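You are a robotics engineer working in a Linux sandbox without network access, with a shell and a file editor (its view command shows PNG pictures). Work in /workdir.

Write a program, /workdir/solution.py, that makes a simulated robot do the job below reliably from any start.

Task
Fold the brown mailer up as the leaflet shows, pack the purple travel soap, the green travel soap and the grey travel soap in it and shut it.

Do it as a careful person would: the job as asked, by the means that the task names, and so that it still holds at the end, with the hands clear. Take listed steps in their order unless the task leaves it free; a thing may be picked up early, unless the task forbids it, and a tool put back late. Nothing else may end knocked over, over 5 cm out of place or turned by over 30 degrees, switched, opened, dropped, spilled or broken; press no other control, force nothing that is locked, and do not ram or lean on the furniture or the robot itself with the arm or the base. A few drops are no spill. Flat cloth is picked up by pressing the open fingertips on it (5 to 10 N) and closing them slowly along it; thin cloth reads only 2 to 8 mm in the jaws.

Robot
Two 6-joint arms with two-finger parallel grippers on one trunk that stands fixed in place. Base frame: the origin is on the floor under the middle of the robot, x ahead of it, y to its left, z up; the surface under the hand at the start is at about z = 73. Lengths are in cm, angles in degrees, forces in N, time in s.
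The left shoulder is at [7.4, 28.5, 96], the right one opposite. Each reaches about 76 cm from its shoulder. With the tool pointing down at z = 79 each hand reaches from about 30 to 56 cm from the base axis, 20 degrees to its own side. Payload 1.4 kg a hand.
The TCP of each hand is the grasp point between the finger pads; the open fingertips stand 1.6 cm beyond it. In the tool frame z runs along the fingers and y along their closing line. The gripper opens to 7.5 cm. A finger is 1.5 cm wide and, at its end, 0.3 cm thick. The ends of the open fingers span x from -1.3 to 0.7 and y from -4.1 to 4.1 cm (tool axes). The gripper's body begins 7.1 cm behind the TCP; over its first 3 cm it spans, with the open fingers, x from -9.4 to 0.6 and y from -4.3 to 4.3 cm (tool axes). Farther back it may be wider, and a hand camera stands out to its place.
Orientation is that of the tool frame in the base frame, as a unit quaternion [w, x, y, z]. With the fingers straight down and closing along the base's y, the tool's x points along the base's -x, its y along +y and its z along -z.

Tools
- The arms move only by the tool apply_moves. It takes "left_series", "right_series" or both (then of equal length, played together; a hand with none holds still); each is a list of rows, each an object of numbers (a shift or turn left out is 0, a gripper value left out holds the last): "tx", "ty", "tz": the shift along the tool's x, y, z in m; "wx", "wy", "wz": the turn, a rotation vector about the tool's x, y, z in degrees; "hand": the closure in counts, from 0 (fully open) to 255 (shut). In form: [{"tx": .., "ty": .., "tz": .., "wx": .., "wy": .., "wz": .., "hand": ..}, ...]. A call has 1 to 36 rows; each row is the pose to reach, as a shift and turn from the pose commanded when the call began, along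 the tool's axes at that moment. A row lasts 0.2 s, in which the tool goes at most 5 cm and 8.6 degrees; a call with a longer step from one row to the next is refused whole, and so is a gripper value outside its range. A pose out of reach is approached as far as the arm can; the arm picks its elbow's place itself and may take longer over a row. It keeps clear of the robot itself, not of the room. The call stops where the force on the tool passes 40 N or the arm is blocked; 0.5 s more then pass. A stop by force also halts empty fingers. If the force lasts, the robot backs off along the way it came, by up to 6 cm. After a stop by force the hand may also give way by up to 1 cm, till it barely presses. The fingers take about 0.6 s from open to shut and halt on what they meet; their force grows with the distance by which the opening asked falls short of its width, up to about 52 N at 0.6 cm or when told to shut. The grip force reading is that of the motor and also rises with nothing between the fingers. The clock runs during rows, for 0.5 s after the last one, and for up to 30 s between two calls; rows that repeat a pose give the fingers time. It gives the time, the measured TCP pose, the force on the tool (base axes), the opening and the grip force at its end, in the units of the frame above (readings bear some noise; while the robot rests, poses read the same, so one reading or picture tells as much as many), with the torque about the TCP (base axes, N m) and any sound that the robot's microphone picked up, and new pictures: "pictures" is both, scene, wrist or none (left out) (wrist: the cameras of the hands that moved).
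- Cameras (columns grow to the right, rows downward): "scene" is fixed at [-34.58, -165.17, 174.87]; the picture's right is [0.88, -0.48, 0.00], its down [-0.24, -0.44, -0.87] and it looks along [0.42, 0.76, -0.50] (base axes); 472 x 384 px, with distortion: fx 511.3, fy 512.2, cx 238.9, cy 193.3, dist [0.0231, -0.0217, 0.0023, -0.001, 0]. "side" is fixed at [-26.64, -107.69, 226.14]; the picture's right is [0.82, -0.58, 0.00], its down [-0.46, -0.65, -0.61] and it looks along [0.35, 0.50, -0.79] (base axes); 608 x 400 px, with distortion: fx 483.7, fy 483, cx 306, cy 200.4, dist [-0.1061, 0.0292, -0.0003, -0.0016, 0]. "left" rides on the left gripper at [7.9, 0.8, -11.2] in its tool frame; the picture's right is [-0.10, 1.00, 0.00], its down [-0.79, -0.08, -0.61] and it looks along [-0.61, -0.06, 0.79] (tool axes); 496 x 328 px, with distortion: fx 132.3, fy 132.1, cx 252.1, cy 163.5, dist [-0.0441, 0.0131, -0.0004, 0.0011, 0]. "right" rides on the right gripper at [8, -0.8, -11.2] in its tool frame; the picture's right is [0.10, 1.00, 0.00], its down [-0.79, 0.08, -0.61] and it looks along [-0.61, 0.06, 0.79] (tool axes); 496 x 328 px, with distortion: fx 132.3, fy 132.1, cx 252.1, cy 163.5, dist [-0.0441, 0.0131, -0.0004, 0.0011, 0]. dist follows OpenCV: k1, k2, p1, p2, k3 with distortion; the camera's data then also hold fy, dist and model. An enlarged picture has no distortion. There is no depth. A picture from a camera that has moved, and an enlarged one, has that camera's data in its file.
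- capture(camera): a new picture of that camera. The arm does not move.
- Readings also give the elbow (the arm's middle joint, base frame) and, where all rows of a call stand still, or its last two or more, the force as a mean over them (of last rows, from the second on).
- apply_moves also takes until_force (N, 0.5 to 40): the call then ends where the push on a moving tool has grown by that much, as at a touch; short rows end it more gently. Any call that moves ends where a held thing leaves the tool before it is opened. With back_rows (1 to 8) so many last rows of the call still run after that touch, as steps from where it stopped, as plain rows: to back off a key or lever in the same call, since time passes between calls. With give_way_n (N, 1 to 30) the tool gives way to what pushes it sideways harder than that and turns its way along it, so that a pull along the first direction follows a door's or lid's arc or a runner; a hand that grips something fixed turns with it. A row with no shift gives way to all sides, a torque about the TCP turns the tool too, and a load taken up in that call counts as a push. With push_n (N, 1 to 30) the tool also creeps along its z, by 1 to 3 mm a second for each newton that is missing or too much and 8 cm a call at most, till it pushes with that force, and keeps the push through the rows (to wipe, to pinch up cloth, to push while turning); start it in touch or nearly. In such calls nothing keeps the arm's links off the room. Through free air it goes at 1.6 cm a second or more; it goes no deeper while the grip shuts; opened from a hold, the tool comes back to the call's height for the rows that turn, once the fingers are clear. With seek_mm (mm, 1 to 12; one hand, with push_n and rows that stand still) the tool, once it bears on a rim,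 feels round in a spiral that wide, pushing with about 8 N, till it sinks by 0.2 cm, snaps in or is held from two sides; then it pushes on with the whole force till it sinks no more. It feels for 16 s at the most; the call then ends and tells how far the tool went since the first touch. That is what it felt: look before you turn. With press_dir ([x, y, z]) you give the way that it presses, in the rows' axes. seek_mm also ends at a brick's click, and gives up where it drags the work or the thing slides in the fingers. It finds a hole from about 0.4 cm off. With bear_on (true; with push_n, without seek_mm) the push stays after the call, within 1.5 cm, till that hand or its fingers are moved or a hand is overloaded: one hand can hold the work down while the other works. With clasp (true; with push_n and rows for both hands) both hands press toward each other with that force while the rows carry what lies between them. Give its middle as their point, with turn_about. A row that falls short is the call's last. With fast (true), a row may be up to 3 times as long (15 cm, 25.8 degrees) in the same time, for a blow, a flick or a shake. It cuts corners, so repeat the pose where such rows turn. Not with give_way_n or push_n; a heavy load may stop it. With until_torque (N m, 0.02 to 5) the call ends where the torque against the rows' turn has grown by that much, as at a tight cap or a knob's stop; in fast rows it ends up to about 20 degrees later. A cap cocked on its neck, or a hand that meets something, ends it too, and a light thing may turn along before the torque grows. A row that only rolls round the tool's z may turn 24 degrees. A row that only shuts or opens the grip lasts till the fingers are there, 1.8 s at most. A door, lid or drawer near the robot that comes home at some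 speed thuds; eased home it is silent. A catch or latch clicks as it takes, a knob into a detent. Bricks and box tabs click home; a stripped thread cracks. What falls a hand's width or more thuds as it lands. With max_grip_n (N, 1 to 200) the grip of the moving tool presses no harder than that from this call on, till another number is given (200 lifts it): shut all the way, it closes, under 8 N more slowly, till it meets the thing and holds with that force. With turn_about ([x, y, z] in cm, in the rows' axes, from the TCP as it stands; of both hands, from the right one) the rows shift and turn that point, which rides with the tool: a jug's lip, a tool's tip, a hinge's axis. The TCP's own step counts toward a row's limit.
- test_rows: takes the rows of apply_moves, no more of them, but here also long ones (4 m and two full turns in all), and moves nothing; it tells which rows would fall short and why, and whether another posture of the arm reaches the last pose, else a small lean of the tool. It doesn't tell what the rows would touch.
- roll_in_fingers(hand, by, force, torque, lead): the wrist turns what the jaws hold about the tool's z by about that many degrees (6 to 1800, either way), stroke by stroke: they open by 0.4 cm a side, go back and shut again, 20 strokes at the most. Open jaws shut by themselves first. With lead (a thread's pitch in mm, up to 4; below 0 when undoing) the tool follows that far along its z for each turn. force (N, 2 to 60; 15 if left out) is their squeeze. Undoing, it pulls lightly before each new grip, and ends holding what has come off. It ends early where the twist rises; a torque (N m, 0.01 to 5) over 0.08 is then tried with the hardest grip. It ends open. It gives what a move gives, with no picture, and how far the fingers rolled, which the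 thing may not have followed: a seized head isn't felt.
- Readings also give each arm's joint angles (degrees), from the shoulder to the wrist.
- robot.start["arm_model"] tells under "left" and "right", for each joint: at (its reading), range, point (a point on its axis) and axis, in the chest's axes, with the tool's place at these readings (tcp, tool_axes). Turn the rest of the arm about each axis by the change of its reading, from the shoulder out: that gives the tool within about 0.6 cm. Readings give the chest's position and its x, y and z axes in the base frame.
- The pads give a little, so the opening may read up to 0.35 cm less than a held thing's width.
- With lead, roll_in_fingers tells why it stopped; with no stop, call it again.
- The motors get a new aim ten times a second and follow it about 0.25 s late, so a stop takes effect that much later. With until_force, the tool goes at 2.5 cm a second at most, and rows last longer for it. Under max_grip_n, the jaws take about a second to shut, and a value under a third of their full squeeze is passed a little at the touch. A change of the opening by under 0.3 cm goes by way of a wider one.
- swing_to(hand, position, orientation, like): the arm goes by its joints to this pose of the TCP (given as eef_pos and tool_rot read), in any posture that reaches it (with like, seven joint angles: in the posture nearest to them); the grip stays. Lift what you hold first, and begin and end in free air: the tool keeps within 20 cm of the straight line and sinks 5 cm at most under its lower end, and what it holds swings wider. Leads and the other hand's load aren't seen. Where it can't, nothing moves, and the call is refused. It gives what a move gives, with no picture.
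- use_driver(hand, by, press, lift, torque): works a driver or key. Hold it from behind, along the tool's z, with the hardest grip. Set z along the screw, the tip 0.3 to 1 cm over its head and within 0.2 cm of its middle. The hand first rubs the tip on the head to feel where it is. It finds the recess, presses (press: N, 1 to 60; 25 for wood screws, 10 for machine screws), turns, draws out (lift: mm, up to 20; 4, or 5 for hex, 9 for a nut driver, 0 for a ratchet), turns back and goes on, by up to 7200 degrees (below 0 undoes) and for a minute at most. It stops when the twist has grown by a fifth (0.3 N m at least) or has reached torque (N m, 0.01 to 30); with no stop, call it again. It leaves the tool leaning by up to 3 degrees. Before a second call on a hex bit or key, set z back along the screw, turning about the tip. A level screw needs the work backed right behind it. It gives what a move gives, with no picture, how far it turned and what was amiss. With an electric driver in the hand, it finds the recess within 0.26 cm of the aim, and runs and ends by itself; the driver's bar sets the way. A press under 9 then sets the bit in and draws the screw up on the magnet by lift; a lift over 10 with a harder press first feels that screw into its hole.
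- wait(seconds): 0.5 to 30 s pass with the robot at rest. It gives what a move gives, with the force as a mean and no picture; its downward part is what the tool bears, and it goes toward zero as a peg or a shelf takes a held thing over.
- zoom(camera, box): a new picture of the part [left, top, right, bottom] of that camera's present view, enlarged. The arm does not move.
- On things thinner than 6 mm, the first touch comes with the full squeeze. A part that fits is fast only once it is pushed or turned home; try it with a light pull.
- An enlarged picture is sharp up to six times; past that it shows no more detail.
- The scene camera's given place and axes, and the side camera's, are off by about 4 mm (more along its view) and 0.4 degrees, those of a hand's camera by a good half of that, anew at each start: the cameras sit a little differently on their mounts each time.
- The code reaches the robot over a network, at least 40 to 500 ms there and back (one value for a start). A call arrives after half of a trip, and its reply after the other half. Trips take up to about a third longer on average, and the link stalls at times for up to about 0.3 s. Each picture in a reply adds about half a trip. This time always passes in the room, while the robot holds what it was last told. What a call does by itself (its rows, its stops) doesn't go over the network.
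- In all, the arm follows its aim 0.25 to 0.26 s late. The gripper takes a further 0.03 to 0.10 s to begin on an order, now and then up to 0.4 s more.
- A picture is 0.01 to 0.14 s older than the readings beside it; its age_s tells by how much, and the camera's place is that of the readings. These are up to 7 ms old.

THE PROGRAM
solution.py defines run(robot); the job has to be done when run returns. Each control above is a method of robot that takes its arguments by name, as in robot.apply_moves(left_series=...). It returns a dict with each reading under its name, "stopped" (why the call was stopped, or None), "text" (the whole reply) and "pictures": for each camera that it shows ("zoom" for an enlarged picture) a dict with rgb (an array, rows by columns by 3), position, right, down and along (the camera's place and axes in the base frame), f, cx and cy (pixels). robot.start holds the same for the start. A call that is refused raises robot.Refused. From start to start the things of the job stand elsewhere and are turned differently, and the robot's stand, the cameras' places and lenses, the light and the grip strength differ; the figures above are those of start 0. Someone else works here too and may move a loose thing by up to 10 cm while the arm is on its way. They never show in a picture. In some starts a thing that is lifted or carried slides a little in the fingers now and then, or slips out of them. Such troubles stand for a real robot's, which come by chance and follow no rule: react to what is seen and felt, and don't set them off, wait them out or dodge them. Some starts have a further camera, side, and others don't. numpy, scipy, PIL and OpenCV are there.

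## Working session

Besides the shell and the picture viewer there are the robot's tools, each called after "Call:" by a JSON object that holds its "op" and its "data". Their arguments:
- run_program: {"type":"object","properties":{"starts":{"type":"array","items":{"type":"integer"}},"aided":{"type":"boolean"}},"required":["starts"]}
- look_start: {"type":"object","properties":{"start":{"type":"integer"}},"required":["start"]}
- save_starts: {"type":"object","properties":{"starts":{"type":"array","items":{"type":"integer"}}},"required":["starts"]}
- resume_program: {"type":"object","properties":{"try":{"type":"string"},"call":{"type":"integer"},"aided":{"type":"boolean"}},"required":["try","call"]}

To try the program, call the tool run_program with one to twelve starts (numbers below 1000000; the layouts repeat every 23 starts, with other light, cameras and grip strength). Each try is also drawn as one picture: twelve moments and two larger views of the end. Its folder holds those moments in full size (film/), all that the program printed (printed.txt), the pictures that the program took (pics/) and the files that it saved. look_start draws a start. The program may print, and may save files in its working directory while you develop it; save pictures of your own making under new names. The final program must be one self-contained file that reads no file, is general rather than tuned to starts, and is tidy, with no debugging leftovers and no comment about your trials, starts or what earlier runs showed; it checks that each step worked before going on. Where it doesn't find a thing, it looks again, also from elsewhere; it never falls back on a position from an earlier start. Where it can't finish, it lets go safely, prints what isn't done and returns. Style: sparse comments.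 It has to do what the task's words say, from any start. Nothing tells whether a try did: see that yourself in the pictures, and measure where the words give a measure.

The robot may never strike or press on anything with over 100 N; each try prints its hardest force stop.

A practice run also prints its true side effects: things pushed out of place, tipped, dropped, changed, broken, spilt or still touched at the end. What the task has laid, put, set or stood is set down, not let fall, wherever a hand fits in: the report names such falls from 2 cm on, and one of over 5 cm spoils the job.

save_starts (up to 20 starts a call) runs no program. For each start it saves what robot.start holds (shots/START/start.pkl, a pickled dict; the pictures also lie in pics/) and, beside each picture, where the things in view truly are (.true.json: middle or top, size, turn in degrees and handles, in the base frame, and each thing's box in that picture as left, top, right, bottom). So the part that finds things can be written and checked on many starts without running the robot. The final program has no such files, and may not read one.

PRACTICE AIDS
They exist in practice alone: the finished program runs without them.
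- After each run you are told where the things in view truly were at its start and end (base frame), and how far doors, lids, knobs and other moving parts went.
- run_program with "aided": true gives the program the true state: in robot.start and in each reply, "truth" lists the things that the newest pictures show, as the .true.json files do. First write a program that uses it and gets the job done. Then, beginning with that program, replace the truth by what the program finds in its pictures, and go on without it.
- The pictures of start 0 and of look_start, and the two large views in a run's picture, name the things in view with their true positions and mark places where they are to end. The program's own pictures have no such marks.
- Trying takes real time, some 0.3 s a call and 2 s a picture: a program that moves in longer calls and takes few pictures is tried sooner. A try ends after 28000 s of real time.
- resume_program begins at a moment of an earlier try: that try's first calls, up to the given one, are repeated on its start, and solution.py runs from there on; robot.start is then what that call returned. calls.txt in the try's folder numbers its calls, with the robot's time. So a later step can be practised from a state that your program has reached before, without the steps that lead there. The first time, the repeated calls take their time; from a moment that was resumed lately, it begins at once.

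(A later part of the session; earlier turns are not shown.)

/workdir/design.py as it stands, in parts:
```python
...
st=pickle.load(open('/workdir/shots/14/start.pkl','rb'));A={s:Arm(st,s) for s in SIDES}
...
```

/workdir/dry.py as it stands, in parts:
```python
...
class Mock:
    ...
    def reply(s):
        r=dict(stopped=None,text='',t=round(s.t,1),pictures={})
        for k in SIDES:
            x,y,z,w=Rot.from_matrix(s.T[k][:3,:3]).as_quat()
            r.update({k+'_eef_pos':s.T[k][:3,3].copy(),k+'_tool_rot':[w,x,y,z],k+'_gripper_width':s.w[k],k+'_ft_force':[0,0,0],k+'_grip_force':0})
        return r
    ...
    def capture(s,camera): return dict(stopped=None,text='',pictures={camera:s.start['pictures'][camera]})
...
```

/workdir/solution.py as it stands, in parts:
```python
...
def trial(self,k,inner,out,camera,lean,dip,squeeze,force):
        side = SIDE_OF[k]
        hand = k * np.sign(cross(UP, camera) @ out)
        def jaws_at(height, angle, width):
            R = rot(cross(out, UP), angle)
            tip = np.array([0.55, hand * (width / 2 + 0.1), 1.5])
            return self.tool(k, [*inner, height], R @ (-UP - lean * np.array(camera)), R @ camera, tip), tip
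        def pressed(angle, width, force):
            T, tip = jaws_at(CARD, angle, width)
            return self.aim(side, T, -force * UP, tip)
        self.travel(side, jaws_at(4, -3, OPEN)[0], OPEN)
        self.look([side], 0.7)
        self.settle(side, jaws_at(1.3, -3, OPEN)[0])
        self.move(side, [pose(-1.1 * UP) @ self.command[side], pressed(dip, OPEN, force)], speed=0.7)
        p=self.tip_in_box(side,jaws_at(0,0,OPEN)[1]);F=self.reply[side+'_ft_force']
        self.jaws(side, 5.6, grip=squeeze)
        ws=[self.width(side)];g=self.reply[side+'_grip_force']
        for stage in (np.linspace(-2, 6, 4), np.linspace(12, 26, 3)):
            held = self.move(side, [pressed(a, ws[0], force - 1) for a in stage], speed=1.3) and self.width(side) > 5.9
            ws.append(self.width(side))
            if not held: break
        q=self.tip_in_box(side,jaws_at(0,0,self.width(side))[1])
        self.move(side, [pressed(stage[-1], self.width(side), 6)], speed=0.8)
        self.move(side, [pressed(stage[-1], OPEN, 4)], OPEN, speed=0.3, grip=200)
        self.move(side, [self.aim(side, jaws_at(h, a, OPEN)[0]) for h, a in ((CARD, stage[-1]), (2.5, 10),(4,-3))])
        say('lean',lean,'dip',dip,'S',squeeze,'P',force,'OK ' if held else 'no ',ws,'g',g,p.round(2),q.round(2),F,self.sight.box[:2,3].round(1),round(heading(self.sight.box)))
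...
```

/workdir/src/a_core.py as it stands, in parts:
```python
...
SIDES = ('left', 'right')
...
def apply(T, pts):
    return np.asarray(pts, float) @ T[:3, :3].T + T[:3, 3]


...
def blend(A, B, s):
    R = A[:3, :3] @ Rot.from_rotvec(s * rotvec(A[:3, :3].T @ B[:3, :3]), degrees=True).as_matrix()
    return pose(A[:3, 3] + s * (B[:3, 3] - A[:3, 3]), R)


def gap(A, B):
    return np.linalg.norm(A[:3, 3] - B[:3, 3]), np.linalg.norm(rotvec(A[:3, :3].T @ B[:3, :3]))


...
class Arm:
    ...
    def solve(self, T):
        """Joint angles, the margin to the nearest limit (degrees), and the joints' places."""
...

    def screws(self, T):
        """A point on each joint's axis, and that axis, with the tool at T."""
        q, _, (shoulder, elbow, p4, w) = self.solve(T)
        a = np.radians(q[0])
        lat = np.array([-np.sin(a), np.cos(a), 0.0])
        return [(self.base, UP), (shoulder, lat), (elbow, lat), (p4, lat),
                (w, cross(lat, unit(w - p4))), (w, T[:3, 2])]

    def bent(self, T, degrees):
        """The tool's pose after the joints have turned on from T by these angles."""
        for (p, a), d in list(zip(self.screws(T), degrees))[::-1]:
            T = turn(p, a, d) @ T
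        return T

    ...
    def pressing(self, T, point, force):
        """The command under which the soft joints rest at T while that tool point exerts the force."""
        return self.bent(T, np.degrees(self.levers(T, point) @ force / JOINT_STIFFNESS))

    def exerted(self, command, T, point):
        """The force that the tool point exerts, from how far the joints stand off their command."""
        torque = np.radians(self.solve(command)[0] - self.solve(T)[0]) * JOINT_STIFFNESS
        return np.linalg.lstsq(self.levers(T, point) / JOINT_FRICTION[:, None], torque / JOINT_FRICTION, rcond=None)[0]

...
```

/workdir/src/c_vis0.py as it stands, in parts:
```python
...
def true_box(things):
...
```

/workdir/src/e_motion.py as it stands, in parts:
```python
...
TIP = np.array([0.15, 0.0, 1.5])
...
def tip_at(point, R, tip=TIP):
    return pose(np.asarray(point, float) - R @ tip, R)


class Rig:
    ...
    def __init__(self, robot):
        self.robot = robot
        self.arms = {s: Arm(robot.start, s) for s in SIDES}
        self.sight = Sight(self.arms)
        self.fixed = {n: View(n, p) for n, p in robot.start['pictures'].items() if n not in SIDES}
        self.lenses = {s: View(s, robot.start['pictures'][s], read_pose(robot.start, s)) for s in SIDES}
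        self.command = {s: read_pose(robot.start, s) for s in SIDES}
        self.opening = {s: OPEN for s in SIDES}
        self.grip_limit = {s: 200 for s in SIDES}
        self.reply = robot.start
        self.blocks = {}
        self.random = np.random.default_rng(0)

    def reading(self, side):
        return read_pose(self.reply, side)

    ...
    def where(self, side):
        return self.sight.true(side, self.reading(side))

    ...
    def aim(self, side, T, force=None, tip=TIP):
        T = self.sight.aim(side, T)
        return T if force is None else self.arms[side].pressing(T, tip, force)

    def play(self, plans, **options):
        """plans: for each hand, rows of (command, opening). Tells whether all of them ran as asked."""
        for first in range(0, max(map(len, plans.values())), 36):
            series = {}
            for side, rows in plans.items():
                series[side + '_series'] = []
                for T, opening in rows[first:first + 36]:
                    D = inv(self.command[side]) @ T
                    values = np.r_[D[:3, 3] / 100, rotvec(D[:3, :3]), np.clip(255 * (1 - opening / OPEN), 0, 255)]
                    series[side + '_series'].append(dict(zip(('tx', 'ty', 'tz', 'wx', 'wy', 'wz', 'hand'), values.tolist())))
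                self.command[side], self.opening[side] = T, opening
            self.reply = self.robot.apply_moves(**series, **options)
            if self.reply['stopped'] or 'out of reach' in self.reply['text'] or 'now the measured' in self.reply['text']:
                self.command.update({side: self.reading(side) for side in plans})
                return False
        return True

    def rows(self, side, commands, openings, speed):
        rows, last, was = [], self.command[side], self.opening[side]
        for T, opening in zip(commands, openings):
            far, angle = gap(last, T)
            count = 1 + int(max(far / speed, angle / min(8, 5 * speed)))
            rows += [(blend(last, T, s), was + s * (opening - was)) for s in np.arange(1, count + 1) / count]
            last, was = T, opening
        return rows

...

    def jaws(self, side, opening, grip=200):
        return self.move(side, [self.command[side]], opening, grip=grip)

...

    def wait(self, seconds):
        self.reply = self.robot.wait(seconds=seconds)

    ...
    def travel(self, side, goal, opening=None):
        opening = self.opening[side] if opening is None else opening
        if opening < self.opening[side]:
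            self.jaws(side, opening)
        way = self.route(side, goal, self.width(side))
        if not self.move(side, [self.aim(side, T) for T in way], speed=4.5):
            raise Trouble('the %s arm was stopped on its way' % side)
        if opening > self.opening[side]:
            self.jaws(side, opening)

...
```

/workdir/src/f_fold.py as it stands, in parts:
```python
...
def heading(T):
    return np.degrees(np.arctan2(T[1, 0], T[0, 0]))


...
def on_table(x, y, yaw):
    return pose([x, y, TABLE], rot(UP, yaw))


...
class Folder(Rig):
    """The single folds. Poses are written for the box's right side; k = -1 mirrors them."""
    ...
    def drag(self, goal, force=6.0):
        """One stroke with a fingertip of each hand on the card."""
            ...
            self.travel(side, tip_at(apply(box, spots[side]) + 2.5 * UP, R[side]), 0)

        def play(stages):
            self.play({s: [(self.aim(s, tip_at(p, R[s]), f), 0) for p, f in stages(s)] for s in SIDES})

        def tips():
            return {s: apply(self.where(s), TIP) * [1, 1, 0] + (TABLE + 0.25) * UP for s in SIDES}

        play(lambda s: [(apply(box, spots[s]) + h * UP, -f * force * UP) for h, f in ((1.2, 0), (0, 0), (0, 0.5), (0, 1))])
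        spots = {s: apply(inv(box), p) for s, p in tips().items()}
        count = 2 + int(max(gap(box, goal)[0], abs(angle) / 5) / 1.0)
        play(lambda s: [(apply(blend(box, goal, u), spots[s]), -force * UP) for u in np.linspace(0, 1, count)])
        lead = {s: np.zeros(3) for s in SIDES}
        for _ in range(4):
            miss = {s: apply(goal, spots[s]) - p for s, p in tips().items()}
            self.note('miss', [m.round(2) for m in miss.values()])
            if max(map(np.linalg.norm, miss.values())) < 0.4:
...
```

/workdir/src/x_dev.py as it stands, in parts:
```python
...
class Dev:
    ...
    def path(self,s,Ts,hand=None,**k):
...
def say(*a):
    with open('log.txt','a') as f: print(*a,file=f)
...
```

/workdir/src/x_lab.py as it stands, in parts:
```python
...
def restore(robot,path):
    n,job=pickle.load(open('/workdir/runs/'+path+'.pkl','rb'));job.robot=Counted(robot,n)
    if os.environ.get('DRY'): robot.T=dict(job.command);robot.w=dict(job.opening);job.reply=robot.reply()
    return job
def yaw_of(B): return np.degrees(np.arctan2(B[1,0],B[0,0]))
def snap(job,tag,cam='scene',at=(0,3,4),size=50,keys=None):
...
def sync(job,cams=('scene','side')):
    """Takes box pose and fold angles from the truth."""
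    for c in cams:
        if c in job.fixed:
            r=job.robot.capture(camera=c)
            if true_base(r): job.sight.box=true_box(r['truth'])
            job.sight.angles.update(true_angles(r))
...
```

Call:
{"op": "resume_program", "data": {"try": "036_start14", "call": 121, "aided": true}}

```text
start 14: the program crashed; ended at 185 s after 7 calls; force stops 1, the hardest at 40 N; side effects: parcel right side is still touched; picture: runs/038_start14/film.png
truly, at the start (base frame, cm): brown mailer middle [46.9, -2.9, 73.1], turned -85.0 degrees; travel soap middle [42.4, 25.9, 73.9], turned 11.0 degrees; brown mailer inside top [47.3, -2.8, 73.3], turned -85.0 degrees; travel soap middle [54.5, 37.3, 73.9], turned 102.0 degrees; travel soap middle [49.8, -45.8, 73.9], turned -98.0 degrees; brown mailer left front ear middle [36.9, 8.7, 73.1], turned to -0.0 degrees (shut 90.0, open 0.0); brown mailer left wall top middle [45.2, 15.0, 73.1], turned to 0.0 degrees (shut 90.0, open 0.0); brown mailer left inner wall middle [44.9, 19.0, 73.1], turned to 0.0 degrees (shut 90.0, open 0.0); brown mailer left outer wall middle [45.6, 11.1, 73.1], turned to -0.0 degrees (shut 90.0, open 0.0); brown mailer front wall middle [37.9, -3.7, 73.1], turned to -0.0 degrees (shut 90.0, open 0.0); brown mailer right front ear middle [39.1, -16.0, 73.1], turned to -0.0 degrees (shut 90.0, open 0.0); brown mailer left back ear middle [54.6, 10.3, 73.1], turned to 0.0 degrees (shut 90.0, open 0.0); brown mailer right outer wall middle [48.1, -16.8, 73.1], turned to -0.0 degrees (shut 90.0, open 0.0); brown mailer right wall top middle [48.5, -20.8, 73.1], turned to 0.0 degrees (shut 90.0, open 0.0); brown mailer right inner wall middle [48.8, -24.7,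 73.1], turned to 0.0 degrees (shut 90.0, open 0.0); brown mailer back wall middle [55.9, -2.0, 73.1], turned to -0.0 degrees (shut 90.0, open 0.0)
truly, at the end (base frame, cm): brown mailer middle [43.3, 1.5, 73.2], turned -85.0 degrees; travel soap middle [42.0, 46.9, 73.9], turned 11.0 degrees; brown mailer inside top [43.7, 1.5, 73.3], turned -85.0 degrees; travel soap middle [54.5, 37.3, 73.9], turned 102.0 degrees; travel soap middle [49.8, -45.8, 73.9], turned -98.0 degrees; brown mailer right outer wall middle [44.6, -12.4, 73.1], turned to -0.0 degrees (shut 90.0, open 0.0); brown mailer left outer wall middle [42.0, 15.4, 73.2], turned to 0.0 degrees (shut 90.0, open 0.0); brown mailer right wall top middle [45.0, -16.4, 73.2], turned to 0.3 degrees (shut 90.0, open 0.0); brown mailer left wall top middle [41.6, 19.4, 73.2], turned to -0.2 degrees (shut 90.0, open 0.0); brown mailer left front ear middle [33.5, 13.0, 74.6], turned to 0.1 degrees (shut 90.0, open 0.0); brown mailer right inner wall middle [45.4, -20.3, 73.2], turned to 0.2 degrees (shut 90.0, open 0.0); brown mailer right front ear middle [35.9, -11.7, 74.6], turned to 0.1 degrees (shut 90.0, open 0.0); brown mailer right back ear middle [53.3, -10.0, 73.2], turned to 0.1 degrees (shut 90.0, open 0.0); brown mailer left back ear middle [51.0, 14.7, 73.2], turned to 0.1 degrees (shut 90.0, open 0.0); brown mailer left inner wall middle [41.2, 23.1, 74.4], turned to 20.6 degrees (shut 90.0, open 0.0); brown mailer front wall middle [34.6, 0.7, 74.6], turned to 23.5 degrees (shut 90.0, open 0.0)
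truly, parts that move: brown mailer left front ear turns from 90 (shut) to 0 (open) degrees: -0 at the start, -0 to 0.1 on the way, 0.1 at the end; brown mailer left wall top turns from 90 (shut) to 0 (open) degrees: 0 at the start, -0.2 to 0 on the way, -0.2 at the end; brown mailer left inner wall turns from 90 (shut) to 0 (open) degrees: 0 at the start, 0 to 20.6 on the way, 20.6 at the end; brown mailer left outer wall turns from 90 (shut) to 0 (open) degrees: -0 at the start, -0 to -0 on the way, 0 at the end; brown mailer front wall turns from 90 (shut) to 0 (open) degrees: -0 at the start, -0 to 23.6 on the way, 23.5 at the end; brown mailer right front ear turns from 90 (shut) to 0 (open) degrees: -0 at the start, -0 to 0.1 on the way, 0.1 at the end; brown mailer left back ear turns from 90 (shut) to 0 (open) degrees: 0 at the start, 0 to 0.1 on the way, 0.1 at the end; brown mailer right outer wall turns from 90 (shut) to 0 (open) degrees: -0 at the start, -0 to 0.1 on the way, -0 at the end
Traceback (most recent call last):
  File "solution.py", line 33, in run
    j.drag(on_table(39.5,-6,-90))
    ~~~~~~^^^^^^^^^^^^^^^^^^^^^^^
  File "/workdir/src/f_fold.py", line 70, in drag
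    play(lambda s: [(apply(goal, spots[s]) + lead[s] + u * miss[s], -force * UP) for u in (0.33, 0.67, 1)])
    ~~~~^^^^^^^^^^^^^^^^^^^^^^^^^^^^^^^^^^^^^^^^^^^^^^^^^^^^^^^^^^^^^^^^^^^^^^^^^^^^^^^^^^^^^^^^^^^^^^^^^^^
  File "/workdir/src/f_fold.py", line 55, in play
    self.play({s: [(self.aim(s, tip_at(p, R[s]), f), 0) for p, f in stages(s)] for s in SIDES})
    ~~~~~~~~~^^^^^^^^^^^^^^^^^^^^^^^^^^^^^^^^^^^^^^^^^^^^^^^^^^^^^^^^^^^^^^^^^^^^^^^^^^^^^^^^^^
  File "/workdir/src/e_motion.py", line 63, in play
    self.reply = self.robot.apply_moves(**series, **options)
                 ~~~~~~~~~~~~~~~~~~~~~~^^^^^^^^^^^^^^^^^^^^^
  File "/workdir/src/x_lab.py", line 10, in g
    s.n+=1;r=f(**kw)
             ~^^^^^^
Refused: row 1 steps farther than a row can; nothing moved
```

```bash
cd /workdir; cut -c1-170 runs/038*/log.txt | grep -v 'left the tool'
```

```text
   ! 127 apply_moves stopped in row 3 (right hand): the force on the tool passed its limit at 40 N (the readings are from after the stop); the commanded pose is now the m
      miss [array([-1.99, -5.84,  0.  ]), array([-3.65, -6.64,  0.  ])]
```

```bash
cd /workdir; tail -3 runs/038*/calls.txt | cut -c1-600; python3 - <<'E'
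s=open('src/e_motion.py').read()
a=s.index("    def rows(self");b=s.index("    def jaws(self")
s=s[:a]+'''    def together(self, commands, openings=None, speed=1.5, **options):
        """Leads each hand through its commands, all in step; speed: cm in a row."""
        plans = {side: [(self.command[side], self.opening[side])] for side in commands}
        for i in range(len(next(iter(commands.values())))):
            gaps = [gap(plans[side][-1][0], commands[side][i]) for side in plans]
            count = 1 + int(max(max(far / speed, angle / min(8, 5 * speed)) for far, angle in gaps))
            for side, rows in plans.items():
                last, was = rows[-1]
                opening = openings[i] if openings is not None else was
                rows += [(blend(last, commands[side][i], s), was + s * (opening - was)) for s in np.arange(1, count + 1) / count]
        return self.play({side: rows[1:] for side, rows in plans.items()}, **options)

    def move(self, side, commands, opening=None, speed=1.5, grip=None, **options):
        if grip is not None and grip != self.grip_limit[side]:
            options['max_grip_n'] = self.grip_limit[side] = grip
        return self.together({side: commands}, None if opening is None else np.broadcast_to(opening, len(commands)), speed, **options)

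'''+s[b:]
open('src/e_motion.py','w').write(s)
s=open('src/f_fold.py').read()
s=s.replace('''        def play(stages):
            self.play({s: [(self.aim(s, tip_at(p, R[s]), f), 0) for p, f in stages(s)] for s in SIDES})
''','''        def play(stages, speed=1.2):
            return self.together({s: [self.aim(s, tip_at(p, R[s]), f) for p, f in stages(s)] for s in SIDES}, speed=speed)
''').replace("((1.2, 0), (0, 0), (0, 0.5), (0, 1))])","((0, 0), (0, 1))], 0.4)")
open('src/f_fold.py','w').write(s)
E
sed -i 's/pressed(dip, OPEN, force)\], speed=0.7)/pressed(dip, OPEN, force)], speed=0.45)/' solution.py; python3 dry.py 14 | tail -5
```

```text
125 182.2 s apply_moves
126 183.6 s apply_moves
127 184.6 s apply_moves
== checkpoint placed 135 t 21.4
robot time 249 cpu 4
```

Call:
{"op": "resume_program", "data": {"try": "036_start14", "call": 121, "aided": true}}

```text
start 14: the program crashed; ended at 204 s after 17 calls; force stops 0; side effects: none; picture: runs/039_start14/film.png
truly, at the start (base frame, cm): brown mailer middle [46.9, -2.9, 73.1], turned -85.0 degrees; travel soap middle [42.4, 25.9, 73.9], turned 11.0 degrees; brown mailer inside top [47.3, -2.8, 73.3], turned -85.0 degrees; travel soap middle [54.5, 37.3, 73.9], turned 102.0 degrees; travel soap middle [49.8, -45.8, 73.9], turned -98.0 degrees; brown mailer left front ear middle [36.9, 8.7, 73.1], turned to -0.0 degrees (shut 90.0, open 0.0); brown mailer left wall top middle [45.2, 15.0, 73.1], turned to 0.0 degrees (shut 90.0, open 0.0); brown mailer left inner wall middle [44.9, 19.0, 73.1], turned to 0.0 degrees (shut 90.0, open 0.0); brown mailer left outer wall middle [45.6, 11.1, 73.1], turned to -0.0 degrees (shut 90.0, open 0.0); brown mailer front wall middle [37.9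, -3.7, 73.1], turned to -0.0 degrees (shut 90.0, open 0.0); brown mailer right front ear middle [39.1, -16.0, 73.1], turned to -0.0 degrees (shut 90.0, open 0.0); brown mailer left back ear middle [54.6, 10.3, 73.1], turned to 0.0 degrees (shut 90.0, open 0.0); brown mailer right outer wall middle [48.1, -16.8, 73.1], turned to -0.0 degrees (shut 90.0, open 0.0); brown mailer right wall top middle [48.5, -20.8, 73.1], turned to 0.0 degrees (shut 90.0, open 0.0); brown mailer right inner wall middle [48.8, -24.7, 73.1], turned to 0.0 degrees (shut 90.0, open 0.0); brown mailer back wall middle [55.9, -2.0, 73.1], turned to -0.0 degrees (shut 90.0, open 0.0)
truly, at the end (base frame, cm): brown mailer middle [42.4, -1.6, 73.2], turned -83.0 degrees; travel soap middle [42.0, 46.9, 73.9], turned 11.0 degrees; brown mailer inside top [42.8, -1.5, 73.3], turned -83.0 degrees; travel soap middle [54.5, 37.3, 73.9], turned 102.0 degrees; travel soap middle [49.8, -45.8, 73.9], turned -98.0 degrees; brown mailer right inner wall middle [45.2, -23.3, 73.2], turned to 0.2 degrees (shut 90.0, open 0.0); brown mailer left inner wall middle [39.7, 20.0, 74.4], turned to 20.5 degrees (shut 90.0, open 0.0); brown mailer right front ear middle [35.4, -14.9, 74.6], turned to 0.1 degrees (shut 90.0, open 0.0); brown mailer right wall top middle [44.7, -19.4, 73.2], turned to 0.7 degrees (shut 90.0, open 0.0); brown mailer left wall top middle [40.2, 16.3, 73.2], turned to -0.2 degrees (shut 90.0, open 0.0); brown mailer right outer wall middle [44.2, -15.4, 73.2], turned to -0.0 degrees (shut 90.0, open 0.0); brown mailer left front ear middle [32.3, 9.7, 74.5], turned to 0.1 degrees (shut 90.0, open 0.0); brown mailer left outer wall middle [40.7, 12.3, 73.2], turned to 0.0 degrees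 (shut 90.0, open 0.0); brown mailer right back ear middle [52.8, -12.7, 73.2], turned to 0.3 degrees (shut 90.0, open 0.0); brown mailer left back ear middle [49.7, 11.9, 73.2], turned to 0.2 degrees (shut 90.0, open 0.0); brown mailer front wall middle [33.8, -2.6, 74.6], turned to 23.5 degrees (shut 90.0, open 0.0)
truly, parts that move: brown mailer left front ear turns from 90 (shut) to 0 (open) degrees: -0 at the start, -0 to 0.1 on the way, 0.1 at the end; brown mailer left wall top turns from 90 (shut) to 0 (open) degrees: 0 at the start, -0.2 to 0 on the way, -0.2 at the end; brown mailer left inner wall turns from 90 (shut) to 0 (open) degrees: 0 at the start, 0 to 20.6 on the way, 20.5 at the end; brown mailer left outer wall turns from 90 (shut) to 0 (open) degrees: -0 at the start, -0 to -0 on the way, 0 at the end; brown mailer front wall turns from 90 (shut) to 0 (open) degrees: -0 at the start, -0 to 23.6 on the way, 23.5 at the end; brown mailer right front ear turns from 90 (shut) to 0 (open) degrees: -0 at the start, -0 to 0.1 on the way, 0.1 at the end; brown mailer left back ear turns from 90 (shut) to 0 (open) degrees: 0 at the start, 0 to 0.2 on the way, 0.2 at the end; brown mailer right outer wall turns from 90 (shut) to 0 (open) degrees: -0 at the start, -0.1 to 0.1 on the way, -0 at the end
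Traceback (most recent call last):
  File "solution.py", line 37, in run
    trial(j,1,(11.8,5.1),[0,1,0],[1,0,0],lean,dip,sq,f)
    ~~~~~^^^^^^^^^^^^^^^^^^^^^^^^^^^^^^^^^^^^^^^^^^^^^^
  File "solution.py", line 15, in trial
    self.travel(side, jaws_at(4, -3, OPEN)[0], OPEN)
    ~~~~~~~~~~~^^^^^^^^^^^^^^^^^^^^^^^^^^^^^^^^^^^^^
  File "/workdir/src/e_motion.py", line 173, in travel
    way = self.route(side, goal, self.width(side))
  File "/workdir/src/e_motion.py", line 127, in route
    raise Trouble('the %s hand cannot reach its place' % side)
e_motion.Trouble: the right hand cannot reach its place
```

```bash
cd /workdir; cut -c1-170 runs/039*/log.txt | grep -v 'left the tool'
```

```text
      miss [array([-1.99, -3.12,  0.  ]), array([-4.16, -0.9 ,  0.  ])]
      miss [array([-1.2 , -0.09,  0.  ]), array([-1.41,  0.36,  0.  ])]
      miss [array([-0.28,  1.34,  0.  ]), array([-0.25,  0.3 ,  0.  ])]
      miss [array([1.13, 1.58, 0.  ]), array([-0.23,  0.25,  0.  ])]
== checkpoint placed 138 t 203.7
```

```bash
cd /workdir; grep -n -B1 -A3 miss runs/031*/log.txt runs/030*/log.txt | cut -c1-200 | head -50; grep -n drag runs/031*/solution.py runs/030*/solution.py; ls runs/039*/film; cat runs/039*/calls.txt | tail -18 | tr '\n' ';'
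```

```text
runs/031_start14/log.txt:1:      miss [array([-1.84, -0.21,  0.  ]), array([0.99, 0.78, 0.  ])]
runs/031_start14/log.txt:2:      miss [array([-0.34, -0.51,  0.  ]), array([0.08, 0.14, 0.  ])]
runs/031_start14/log.txt:3:      miss [array([-0.14, -0.43,  0.  ]), array([-0.03,  0.06,  0.  ])]
runs/031_start14/log.txt:4:      miss [array([-0.13, -0.38,  0.  ]), array([-0.03,  0.06,  0.  ])]
runs/031_start14/log.txt-5-# 42 drag ([44.9, 0.2], 73.2, -61.0, 0) {}
runs/031_start14/log.txt:6:      miss [array([1.27, 0.06, 0.  ]), array([-2.13,  0.49,  0.  ])]
runs/031_start14/log.txt:7:      miss [array([0.68, 0.25, 0.  ]), array([-0.24,  0.21,  0.  ])]
runs/031_start14/log.txt:8:      miss [array([0.53, 0.21, 0.  ]), array([0.02, 0.12, 0.  ])]
runs/031_start14/log.txt:9:      miss [array([0.32, 0.16, 0.  ]), array([0.16, 0.04, 0.  ])]
runs/031_start14/log.txt-10-# 53 drag ([41.9, -0.8], 73.1, -82.0, 0) {}
runs/031_start14/log.txt:11:      miss [array([0.62, 0.63, 0.  ]), array([-2.19,  0.61,  0.  ])]
runs/031_start14/log.txt:12:      miss [array([0.42, 0.06, 0.  ]), array([-0.37,  0.12,  0.  ])]
runs/031_start14/log.txt:13:      miss [array([0.39, 0.03, 0.  ]), array([-0.11,  0.08,  0.  ])]
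runs/031_start14/log.txt-14-# 63 drag ([41.1, -0.3], 73.2, -87.0, 0) {}
runs/031_start14/log.txt-15-== checkpoint dragged 66 t 96.4
runs/031_start14/log.txt-16-# 73 down ([41.1, -0.3], 73.2, -87.0, 0) {}
runs/031_start14/solution.py:9:        j.drag(on_table(*g));j.mark('drag');sync(j)
runs/031_start14/solution.py:10:    j.park('left');save(j,'dragged')
runs/030_start14/solution.py:7:        j.drag(on_table(*g));j.mark('drag');sync(j)
runs/030_start14/solution.py:8:    j.park('left');save(j,'dragged')
00_174s.png
01_174s.png
02_186s.png
03_186s.png
04_186s.png
05_186s.png
06_198s.png
07_198s.png
08_198s.png
09_198s.png
10_204s.png
11_204s.png
121 173.7 s zoom;122 175.0 s apply_moves;123 177.9 s apply_moves;124 179.1 s apply_moves;125 182.2 s apply_moves;126 185.8 s apply_moves;127 188.2 s apply_moves;128 190.0 s apply_moves;129 191.3 s apply_moves;130 192.5 s apply_moves;131 193.7 s apply_moves;132 197.5 s apply_moves;133 200.6 s apply_moves;134 203.7 s apply_moves;135 203.8 s zoom;136 203.9 s zoom;137 204.1 s zoom;138 204.3 s zoom;
```

View /workdir/runs/039_start14/film.png

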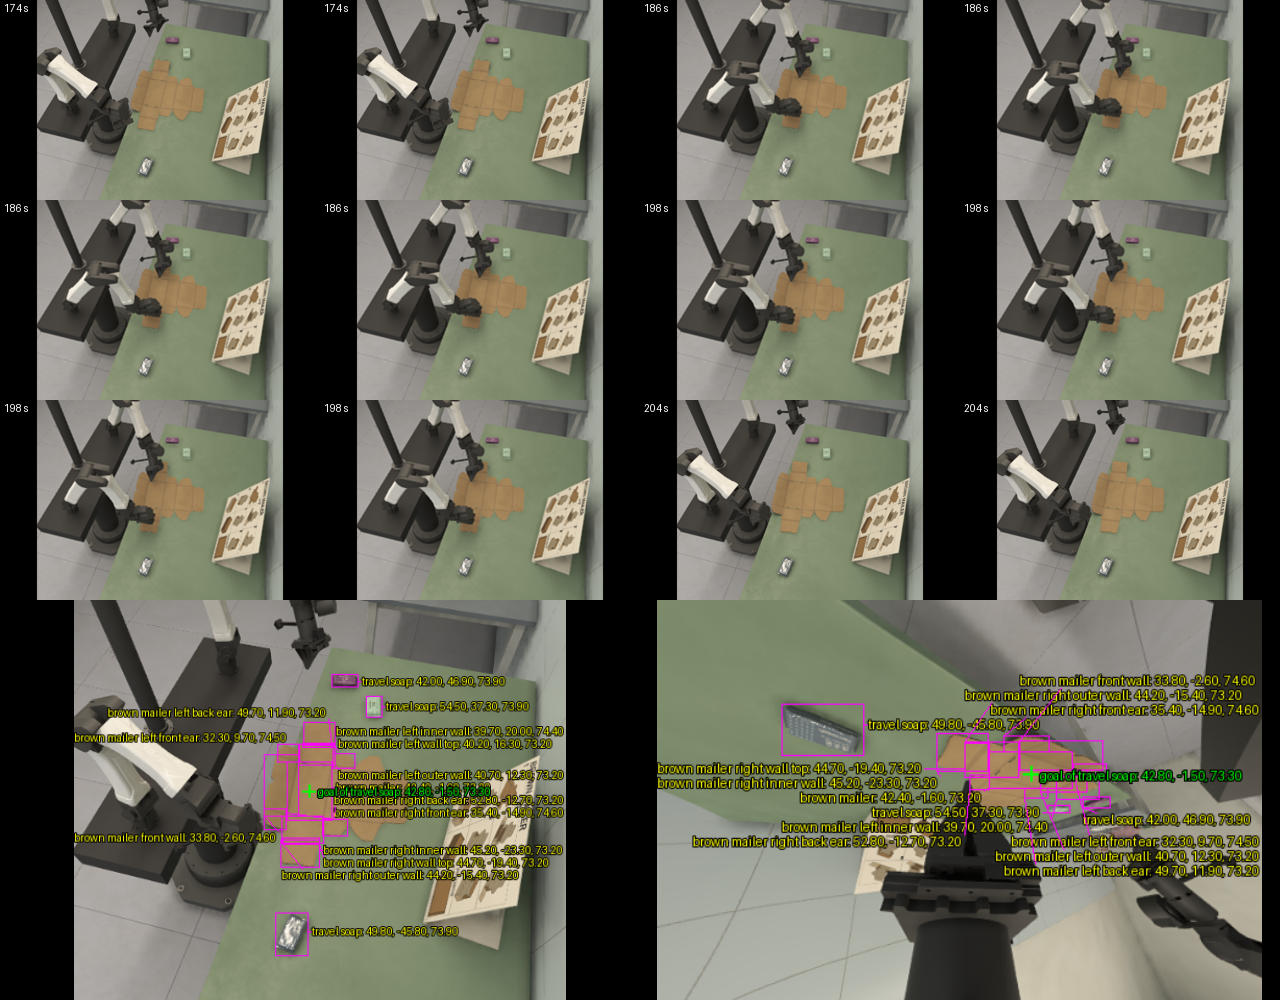

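```bash
cd /workdir; cp solution.py /tmp/trials.py; cat > solution.py <<'E'
import sys
sys.path.insert(0,'/workdir/src')
from x_lab import *
def run(robot):
    j=restore(robot,'036_start14/pried3');S=j.sight
    old=Folder.together
    def together(self,commands,*a,**k):
        r=old(self,commands,*a,**k)
        if len(commands)==2:
            c=self.robot.capture(camera='side');B=true_box(c['truth'])
            say(B[:2,3].round(1),round(heading(B),1),*[(apply(inv(B)@self.where(s),TIP).round(1).tolist(),self.reply[s+'_ft_force'],self.arms[s].exerted(self.command[s],self.reading(s),TIP).round(1).tolist()) for s in SIDES])
        return r
    Folder.together=together;Folder.note=lambda *a:None
    j.drag(on_table(39.5,-6,-90));sync(j)
    j.drag(on_table(39.5,-6,-90),3);sync(j)
    j.drag(on_table(42,0,-90),3);sync(j)
E

```

```text
(no output)
```

Call:
{"op": "resume_program", "data": {"try": "036_start14", "call": 121, "aided": true}}

```text
start 14: the program crashed; ended at 220 s after 40 calls; force stops 1, the hardest at 40 N; side effects: none; picture: runs/040_start14/film.png
truly, at the start (base frame, cm): brown mailer middle [46.9, -2.9, 73.1], turned -85.0 degrees; travel soap middle [42.4, 25.9, 73.9], turned 11.0 degrees; brown mailer inside top [47.3, -2.8, 73.3], turned -85.0 degrees; travel soap middle [54.5, 37.3, 73.9], turned 102.0 degrees; travel soap middle [49.8, -45.8, 73.9], turned -98.0 degrees; brown mailer left front ear middle [36.9, 8.7, 73.1], turned to -0.0 degrees (shut 90.0, open 0.0); brown mailer left wall top middle [45.2, 15.0, 73.1], turned to 0.0 degrees (shut 90.0, open 0.0); brown mailer left inner wall middle [44.9, 19.0, 73.1], turned to 0.0 degrees (shut 90.0, open 0.0); brown mailer left outer wall middle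 [45.6, 11.1, 73.1], turned to -0.0 degrees (shut 90.0, open 0.0); brown mailer front wall middle [37.9, -3.7, 73.1], turned to -0.0 degrees (shut 90.0, open 0.0); brown mailer right front ear middle [39.1, -16.0, 73.1], turned to -0.0 degrees (shut 90.0, open 0.0); brown mailer left back ear middle [54.6, 10.3, 73.1], turned to 0.0 degrees (shut 90.0, open 0.0); brown mailer right outer wall middle [48.1, -16.8, 73.1], turned to -0.0 degrees (shut 90.0, open 0.0); brown mailer right wall top middle [48.5, -20.8, 73.1], turned to 0.0 degrees (shut 90.0, open 0.0); brown mailer right inner wall middle [48.8, -24.7, 73.1], turned to 0.0 degrees (shut 90.0, open 0.0); brown mailer back wall middle [55.9, -2.0, 73.1], turned to -0.0 degrees (shut 90.0, open 0.0)
truly, at the end (base frame, cm): brown mailer middle [44.7, -0.2, 73.2], turned -75.0 degrees; travel soap middle [42.0, 46.9, 73.9], turned 11.0 degrees; brown mailer inside top [45.1, -0.1, 73.3], turned -75.0 degrees; travel soap middle [54.5, 37.3, 73.9], turned 102.0 degrees; travel soap middle [49.8, -45.8, 73.9], turned -98.0 degrees; brown mailer left outer wall middle [41.1, 13.3, 73.2], turned to 0.0 degrees (shut 90.0, open 0.0); brown mailer right front ear middle [39.5, -14.4, 74.5], turned to 0.1 degrees (shut 90.0, open 0.0); brown mailer right wall top middle [49.3, -17.6, 73.2], turned to 0.9 degrees (shut 90.0, open 0.0); brown mailer left wall top middle [40.1, 17.2, 73.2], turned to -0.2 degrees (shut 90.0, open 0.0); brown mailer right outer wall middle [48.2, -13.8, 73.2], turned to -0.0 degrees (shut 90.0, open 0.0); brown mailer right inner wall middle [50.3, -21.4, 73.2], turned to 0.2 degrees (shut 90.0, open 0.0); brown mailer left back ear middle [50.1, 14.0, 73.2], turned to 0.2 degrees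 (shut 90.0, open 0.0); brown mailer left inner wall middle [39.1, 20.7, 74.4], turned to 20.5 degrees (shut 90.0, open 0.0); brown mailer left front ear middle [33.2, 9.6, 74.5], turned to 0.0 degrees (shut 90.0, open 0.0); brown mailer back wall middle [53.4, 2.1, 73.2], turned to -0.1 degrees (shut 90.0, open 0.0); brown mailer front wall middle [36.2, -2.5, 74.6], turned to 23.4 degrees (shut 90.0, open 0.0)
truly, parts that move: brown mailer left front ear turns from 90 (shut) to 0 (open) degrees: -0 at the start, -0 to 0.1 on the way, 0 at the end; brown mailer left wall top turns from 90 (shut) to 0 (open) degrees: 0 at the start, -0.2 to 0 on the way, -0.2 at the end; brown mailer left inner wall turns from 90 (shut) to 0 (open) degrees: 0 at the start, 0 to 20.6 on the way, 20.5 at the end; brown mailer left outer wall turns from 90 (shut) to 0 (open) degrees: -0 at the start, -0 to -0 on the way, 0 at the end; brown mailer front wall turns from 90 (shut) to 0 (open) degrees: -0 at the start, -0 to 23.6 on the way, 23.4 at the end; brown mailer right front ear turns from 90 (shut) to 0 (open) degrees: -0 at the start, -0 to 0.1 on the way, 0.1 at the end; brown mailer left back ear turns from 90 (shut) to 0 (open) degrees: 0 at the start, 0 to 0.2 on the way, 0.2 at the end; brown mailer right outer wall turns from 90 (shut) to 0 (open) degrees: -0 at the start, -0.1 to 0.1 on the way, -0 at the end
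Traceback (most recent call last):
  File "solution.py", line 16, in run
    j.drag(on_table(42,0,-90),3);sync(j)
    ~~~~~~^^^^^^^^^^^^^^^^^^^^^^
  File "/workdir/src/f_fold.py", line 52, in drag
    self.travel(side, tip_at(apply(box, spots[side]) + 2.5 * UP, R[side]), 0)
    ~~~~~~~~~~~^^^^^^^^^^^^^^^^^^^^^^^^^^^^^^^^^^^^^^^^^^^^^^^^^^^^^^^^^^^^^^
  File "/workdir/src/e_motion.py", line 175, in travel
    raise Trouble('the %s arm was stopped on its way' % side)
e_motion.Trouble: the right arm was stopped on its way
```

```bash
cd /workdir; cut -c1-190 runs/040*/log.txt
```

```text
[43.4  1.6] -85.2 ([-10.1, -0.9, 0.4], [-1.3, 2.2, 8.8], [0.3, -1.2, -7.3]) ([12.7, 0.2, 0.3], [-5.7, -4.9, 19.4], [-3.1, -2.5, -9.1])
[43.9 -0. ] -83.9 ([-9.0, -1.3, 0.5], [-0.6, 8.2, 11.2], [1.9, -10.9, -16.3]) ([16.1, 0.0, 0.3], [0.9, 2.0, 12.7], [-8.2, -7.3, -3.8])
[43.9 -1. ] -83.7 ([-6.9, -2.2, 0.5], [1.5, 7.7, 10.6], [-0.6, -9.3, -12.7]) ([16.2, -2.8, 0.4], [1.3, 2.2, 12.8], [-11.0, -8.1, -3.1])
[43.6 -1.2] -83.2 ([-6.4, -2.8, 0.6], [3.4, 3.3, 6.6], [-3.7, -4.7, -6.2]) ([15.8, -3.7, 0.4], [1.4, -0.3, 12.7], [-10.6, -6.5, -5.3])
[43.2 -1.2] -81.9 ([-6.2, -3.5, 0.6], [2.9, 0.2, 3.8], [-4.4, 0.1, -2.0]) ([15.8, -3.8, 0.3], [0.9, -0.9, 14.1], [-10.8, -5.4, -6.0])
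[43.  -1.2] -81.3 ([-6.7, -3.6, 0.5], [2.2, -1.5, 2.3], [-3.1, 2.7, -1.1]) ([15.8, -3.8, 0.3], [1.6, -2.7, 13.2], [-9.8, -3.6, -8.2])
[42.3 -1.6] -83.5 ([-6.9, -3.2, 3.8], [0.0, 0.8, -1.6], [-0.7, 1.6, 1.9]) ([15.7, -1.9, 1.4], [0.5, -0.1, -0.7], [-7.8, -8.0, 10.4])
[44.3  0.5] -80.9 ([-9.6, -1.2, 0.5], [-0.3, -0.1, 3.7], [0.2, -0.5, -3.5]) ([12.9, -1.2, 0.3], [-3.9, -2.6, 15.4], [-3.5, -2.9, -6.2])
[44.9 -0.3] -78.8 ([-8.0, -1.9, 0.5], [-1.2, 6.5, 6.6], [0.9, -6.9, -9.7]) ([15.4, -2.6, 0.4], [0.1, 1.2, 10.1], [-8.8, -7.9, -0.7])
[44.7 -0.9] -77.8 ([-6.2, -3.4, 0.6], [0.4, 0.1, 1.9], [-0.7, -2.7, -4.1]) ([15.5, -5.9, 0.2], [4.3, 2.5, 5.1], [-11.1, -9.0, -0.3])
[44.4 -0.9] -77.2 ([-6.5, -3.4, 0.6], [0.4, -0.3, 1.6], [-0.8, 0.2, -1.8]) ([15.4, -6.1, 0.1], [4.3, 1.4, 5.1], [-13.6, -10.0, 1.9])
[44.3 -0.7] -77.4 ([-6.7, -3.3, 0.6], [0.1, -1.0, 1.9], [-0.3, 1.2, -2.0]) ([15.7, -6.2, 0.1], [5.1, 1.3, 5.1], [-14.6, -9.7, 2.4])
[44.3 -0.6] -77.5 ([-6.8, -3.2, 0.5], [-2.1, -0.1, 2.4], [0.1, 1.9, -1.8]) ([15.7, -6.3, 0.1], [5.8, 1.9, 5.0], [-15.0, -9.1, 2.2])
[44.7 -0.2] -75.2 ([-6.8, -3.5, 3.9], [-0.2, -0.2, -0.5], [-0.7, 1.0, 0.9]) ([16.0, -6.9, 1.5], [0.8, 0.1, -1.6], [-7.7, -7.7, 9.9])
   ! 161 apply_moves stopped in row 3 (right hand): the force on the tool passed its limit at 40 N (the readings are from after the stop); the commanded pose is now the measured one ['stoppe
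```

```bash
cd /workdir; python3 - <<'E'
s=open('src/a_core.py').read()
s=s.replace('''    def screws(self, T):''','''    def within(self, T):
        """T, or a pose near it that keeps off the joints' limits and the arm's full stretch."""
        q, margin, _ = self.solve(T)
        if margin > 1:
            return T
        low = self.range[:, 0] + 1
        low[2] = self.crank + 12
        return self.bent(T, np.clip(q, low, self.range[:, 1] - 1) - q)

    def screws(self, T):''')
open('src/a_core.py','w').write(s)
s=open('src/e_motion.py').read()
s=s.replace('''            if self.reply['stopped'] or 'out of reach' in self.reply['text'] or 'now the measured' in self.reply['text']:
                self.command.update({side: self.reading(side) for side in plans})
                return False
        return True
''','''            if 'now the measured' in self.reply['text']:
                self.command.update({side: self.reading(side) for side in plans})
            if self.reply['stopped'] or 'out of reach' in self.reply['text']:
                self.adrift.update(SIDES)
                return False
        return True

    def anchor(self, side):
        """In free air, after a call that ended early: makes sure of the pose that the robot holds as commanded."""
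        T = self.reading(side)
        try:
            self.reply = self.robot.swing_to(hand=side, position=T[:3, 3].tolist(), orientation=list(self.reply[side + '_tool_rot']),
                                             like=list(self.reply[side + '_joint angles']))
        except self.robot.Refused:
            pass
        self.command[side] = T
        self.adrift.discard(side)
''').replace("        self.blocks = {}\n","        self.blocks = {}\n        self.adrift = set()\n")
s=s.replace('''        return T if force is None else self.arms[side].pressing(T, tip, force)''','''        return self.arms[side].within(T if force is None else self.arms[side].pressing(T, tip, force))''')
s=s.replace('''        if opening < self.opening[side]:
            self.jaws(side, opening)
''','''        if side in self.adrift:
            self.anchor(side)
        if opening < self.opening[side]:
            self.jaws(side, opening)
''')
open('src/e_motion.py','w').write(s)
s=open('dry.py').read()
s=s.replace("k+'_grip_force':0})","k+'_grip_force':0,k+'_joint angles':[0]*7})").replace("    def wait(","    def swing_to(s,**k): return s.reply()\n    def wait(")
open('dry.py','w').write(s)
s=open('src/x_lab.py').read()
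s=s.replace("    return job\ndef yaw_of","    if not hasattr(job,'adrift'): job.adrift=set(SIDES)\n    return job\ndef yaw_of")
open('src/x_lab.py','w').write(s)
E
python3 - <<'E'
import sys;sys.path.insert(0,'/workdir')
from design import *
a=A['right'];print(a.crank,a.upper,a.fore,a.link,a.wrist,a.offset,a.base)
print([k for k in st.keys()])
E
cp /tmp/trials.py solution.py; python3 dry.py 14 | tail -3
```

```text
13.753581479981989 26.400503783072022 25.222341287041537 7.4031665151653625 [ -4.40302962  -0.00228202 -16.63363937] 2.0052431274037565 [  6.   -29.99  96.  ]
['stopped', 'text', 't', 'left_eef_pos', 'left_tool_rot', 'left_ft_force', 'left_wrist_torque', 'left_gripper_width', 'left_grip_force', 'left_joint angles', 'left_elbow', 'right_eef_pos', 'right_tool_rot', 'right_ft_force', 'right_wrist_torque', 'right_gripper_width', 'right_grip_force', 'right_joint angles', 'right_elbow', 'chest position', 'chest axes', 'pictures', 'arm_model']
== checkpoint placed 137 t 21.4
robot time 249 cpu 5
```

Call:
{"op": "resume_program", "data": {"try": "036_start14", "call": 121, "aided": true}}

```text
start 14: the program ran to its end; ended at 529 s after 240 calls; force stops 0; side effects: none; picture: runs/041_start14/film.png
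truly, at the start (base frame, cm): brown mailer middle [46.9, -2.9, 73.1], turned -85.0 degrees; travel soap middle [42.4, 25.9, 73.9], turned 11.0 degrees; brown mailer inside top [47.3, -2.8, 73.3], turned -85.0 degrees; travel soap middle [54.5, 37.3, 73.9], turned 102.0 degrees; travel soap middle [49.8, -45.8, 73.9], turned -98.0 degrees; brown mailer left front ear middle [36.9, 8.7, 73.1], turned to -0.0 degrees (shut 90.0, open 0.0); brown mailer left wall top middle [45.2, 15.0, 73.1], turned to 0.0 degrees (shut 90.0, open 0.0); brown mailer left inner wall middle [44.9, 19.0, 73.1], turned to 0.0 degrees (shut 90.0, open 0.0); brown mailer left outer wall middle [45.6, 11.1, 73.1], turned to -0.0 degrees (shut 90.0, open 0.0); brown mailer front wall middle [37.9, -3.7, 73.1], turned to -0.0 degrees (shut 90.0, open 0.0); brown mailer right front ear middle [39.1, -16.0, 73.1], turned to -0.0 degrees (shut 90.0, open 0.0); brown mailer left back ear middle [54.6, 10.3, 73.1], turned to 0.0 degrees (shut 90.0, open 0.0); brown mailer right outer wall middle [48.1, -16.8, 73.1], turned to -0.0 degrees (shut 90.0, open 0.0); brown mailer right wall top middle [48.5, -20.8, 73.1], turned to 0.0 degrees (shut 90.0, open 0.0); brown mailer right inner wall middle [48.8, -24.7, 73.1], turned to 0.0 degrees (shut 90.0, open 0.0); brown mailer back wall middle [55.9, -2.0, 73.1], turned to -0.0 degrees (shut 90.0, open 0.0)
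truly, at the end (base frame, cm): brown mailer middle [33.9, -2.5, 74.8], turned -100.0 degrees; travel soap middle [42.0, 46.9, 73.9], turned 11.0 degrees; brown mailer inside top [34.3, -2.6, 74.8], turned -100.0 degrees; travel soap middle [54.5, 37.3, 73.9], turned 102.0 degrees; travel soap middle [49.8, -45.8, 73.9], turned -98.0 degrees; brown mailer right back ear middle [40.2, -16.2, 73.2], turned to -0.2 degrees (shut 90.0, open 0.0); brown mailer right outer wall middle [31.4, -16.3, 74.8], turned to 0.9 degrees (shut 90.0, open 0.0); brown mailer right lid wing middle [49.2, -17.3, 73.2], turned to 0.0 degrees (shut 90.0, open 0.0); brown mailer right wall top middle [30.8, -20.2, 74.9], turned to 0.1 degrees (shut 90.0, open 0.0); brown mailer back wall middle [42.6, -4.1, 73.2], turned to 17.0 degrees (shut 90.0, open 0.0); brown mailer right inner wall middle [30.1, -24.0, 74.9], turned to 0.1 degrees (shut 90.0, open 0.0); brown mailer lid middle [51.3, -5.6, 73.2], turned to -0.0 degrees (shut 90.0, open 0.0); brown mailer right front ear middle [24.0, -13.3, 78.6], turned to 0.0 degrees (shut 90.0, open 0.0); brown mailer front wall middle [26.1, -1.1, 78.7], turned to 22.8 degrees (shut 90.0, open 0.0); brown mailer left inner wall middle [38.1, 18.8, 75.9], turned to 19.9 degrees (shut 90.0, open 0.0); brown mailer tuck flap middle [59.7, -7.1, 73.2], turned to -0.1 degrees (shut 90.0, open 0.0)
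truly, parts that move: brown mailer left front ear turns from 90 (shut) to 0 (open) degrees: -0 at the start, -0 to 0.1 on the way, 0.1 at the end; brown mailer left wall top turns from 90 (shut) to 0 (open) degrees: 0 at the start, -0.2 to 0.1 on the way, 0.1 at the end; brown mailer left inner wall turns from 90 (shut) to 0 (open) degrees: 0 at the start, 0 to 20.6 on the way, 19.9 at the end; brown mailer left outer wall turns from 90 (shut) to 0 (open) degrees: -0 at the start, -0 to -0 on the way, 0 at the end; brown mailer front wall turns from 90 (shut) to 0 (open) degrees: -0 at the start, -0 to 23.6 on the way, 22.8 at the end; brown mailer right front ear turns from 90 (shut) to 0 (open) degrees: -0 at the start, -0 to 0.1 on the way, 0 at the end; brown mailer left back ear turns from 90 (shut) to 0 (open) degrees: 0 at the start, 0 to 0.1 on the way, 0.1 at the end; brown mailer right outer wall turns from 90 (shut) to 0 (open) degrees: -0 at the start, -0 to 2.4 on the way, 0.9 at the end
```

```bash
cd /workdir; cut -c1-170 runs/041*/log.txt | grep -v 'left the tool'
```

```text
      miss [array([-1.16, -1.31,  0.  ]), array([-0.77, -0.33,  0.  ])]
      miss [array([-0.87, -0.47,  0.  ]), array([-0.31,  0.38,  0.  ])]
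      miss [array([-0.74, -0.28,  0.  ]), array([-0.15,  0.31,  0.  ])]
      miss [array([-0.28,  0.34,  0.  ]), array([-0.14,  0.27,  0.  ])]
== checkpoint placed 140 t 203.1
lean 0 dip -3.5 S 5 P 14 no  [6.07, 5.59] g 6.5 [11.82  5.16  0.08] [11.6   6.2   0.06] [-6.7, -1.7, 14.3] [40.  -5.4] -91
lean 0 dip -3.5 S 8 P 14 OK  [6.7, 6.6, 6.6] g 5.4 [11.65  5.13  0.06] [11.47  5.49  0.2 ] [-4.3, -0.4, 12.7] [39.7 -5.4] -91
lean 0 dip -3.5 S 12 P 14 OK  [6.58, 6.58, 6.58] g 12.9 [11.67  5.09  0.14] [11.58  5.54  0.22] [-5.4, -1.8, 13.9] [39.6 -5.3] -91
lean 0 dip -3.5 S 8 P 17 OK  [6.58, 6.55, 6.55] g 5.2 [11.71  5.1   0.04] [11.56  5.47  0.18] [-3.6, -0.1, 16.3] [39.4 -5.4] -91
lean 0 dip -3.5 S 12 P 17 OK  [6.5, 6.5, 6.48] g 8.8 [11.8   5.03  0.11] [11.65  5.46  0.22] [-6.8, -1.4, 16.2] [39.2 -5.4] -91
lean 0 dip -6 S 5 P 14 no  [5.98, 5.64] g 0.0 [11.8   5.09  0.33] [11.61  6.68  0.11] [-6.1, -1.1, 14.1] [38.9 -5.3] -91
lean 0 dip -6 S 8 P 14 no  [5.83, 5.57] g 0.1 [11.85  5.12  0.37] [11.7   6.71  0.11] [-6.4, -0.3, 14.8] [38.3 -5.1] -93
lean 0 dip -6 S 12 P 14 no  [5.64, 5.64] g 0.1 [11.83  5.15  0.39] [11.73  6.7   0.16] [-5.7, -1.8, 14.2] [37.6 -4.8] -94
lean 0 dip -6 S 8 P 17 no  [5.64, 5.64] g 0.0 [11.75  5.19  0.37] [11.57  6.68  0.14] [-6.6, -0.6, 18.4] [37.1 -4.5] -95
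lean 0 dip -6 S 12 P 17 no  [5.66, 5.62] g 0.0 [11.79  5.21  0.39] [11.64  6.6   0.13] [-7.8, -1.5, 16.9] [36.4 -4.3] -96
lean 0.4 dip -3.5 S 5 P 14 no  [6.89, 6.5, 5.69] g 3.5 [12.08  5.18  0.13] [11.78  6.36  0.83] [-3.4, -0.3, 15.2] [35.8 -3.9] -98
lean 0.4 dip -3.5 S 8 P 14 OK  [6.43, 6.43, 6.43] g 12.0 [11.98  5.28  0.1 ] [11.78  5.47  0.19] [-1.6, 0.0, 12.6] [36.  -3.9] -97
lean 0.4 dip -3.5 S 12 P 14 OK  [6.36, 6.36, 6.36] g 10.3 [12.04  5.18  0.17] [11.79  5.55  0.26] [-5.2, -0.4, 14.2] [35.9 -4. ] -97
lean 0.4 dip -3.5 S 8 P 17 OK  [6.31, 6.29, 6.29] g 8.8 [12.14  5.1   0.13] [11.86  5.44  0.2 ] [-4.5, 0.6, 16.6] [35.9 -4. ] -97
lean 0.4 dip -3.5 S 12 P 17 OK  [6.34, 6.31, 6.29] g 12.1 [12.01  5.08  0.12] [11.86  5.37  0.2 ] [-5.0, 0.1, 17.8] [35.8 -4.1] -96
lean 0.4 dip -6 S 5 P 14 no  [5.69, 5.64] g 0.1 [12.05  5.18  0.43] [11.93  6.59  0.21] [-6.9, 0.3, 14.4] [35.6 -4. ] -97
lean 0.4 dip -6 S 8 P 14 no  [5.69, 5.64] g 1.5 [12.22  5.18  0.45] [11.95  6.7   0.24] [-7.0, 0.1, 17.5] [35.1 -3.8] -99
lean 0.4 dip -6 S 12 P 14 no  [5.66, 5.64] g 0.0 [12.17  5.2   0.43] [12.01  6.64  0.23] [-6.0, -0.8, 16.3] [34.8 -3.5] -99
lean 0.4 dip -6 S 8 P 17 no  [5.71, 5.64] g 1.3 [12.19  5.27  0.41] [11.99  6.76  0.19] [-6.6, 0.0, 19.0] [34.4 -3.2] -100
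lean 0.4 dip -6 S 12 P 17 no  [5.66, 5.62] g 0.8 [12.3   5.11  0.44] [12.1   6.62  0.22] [-7.0, -0.5, 19.9] [34.1 -3. ] -100
```

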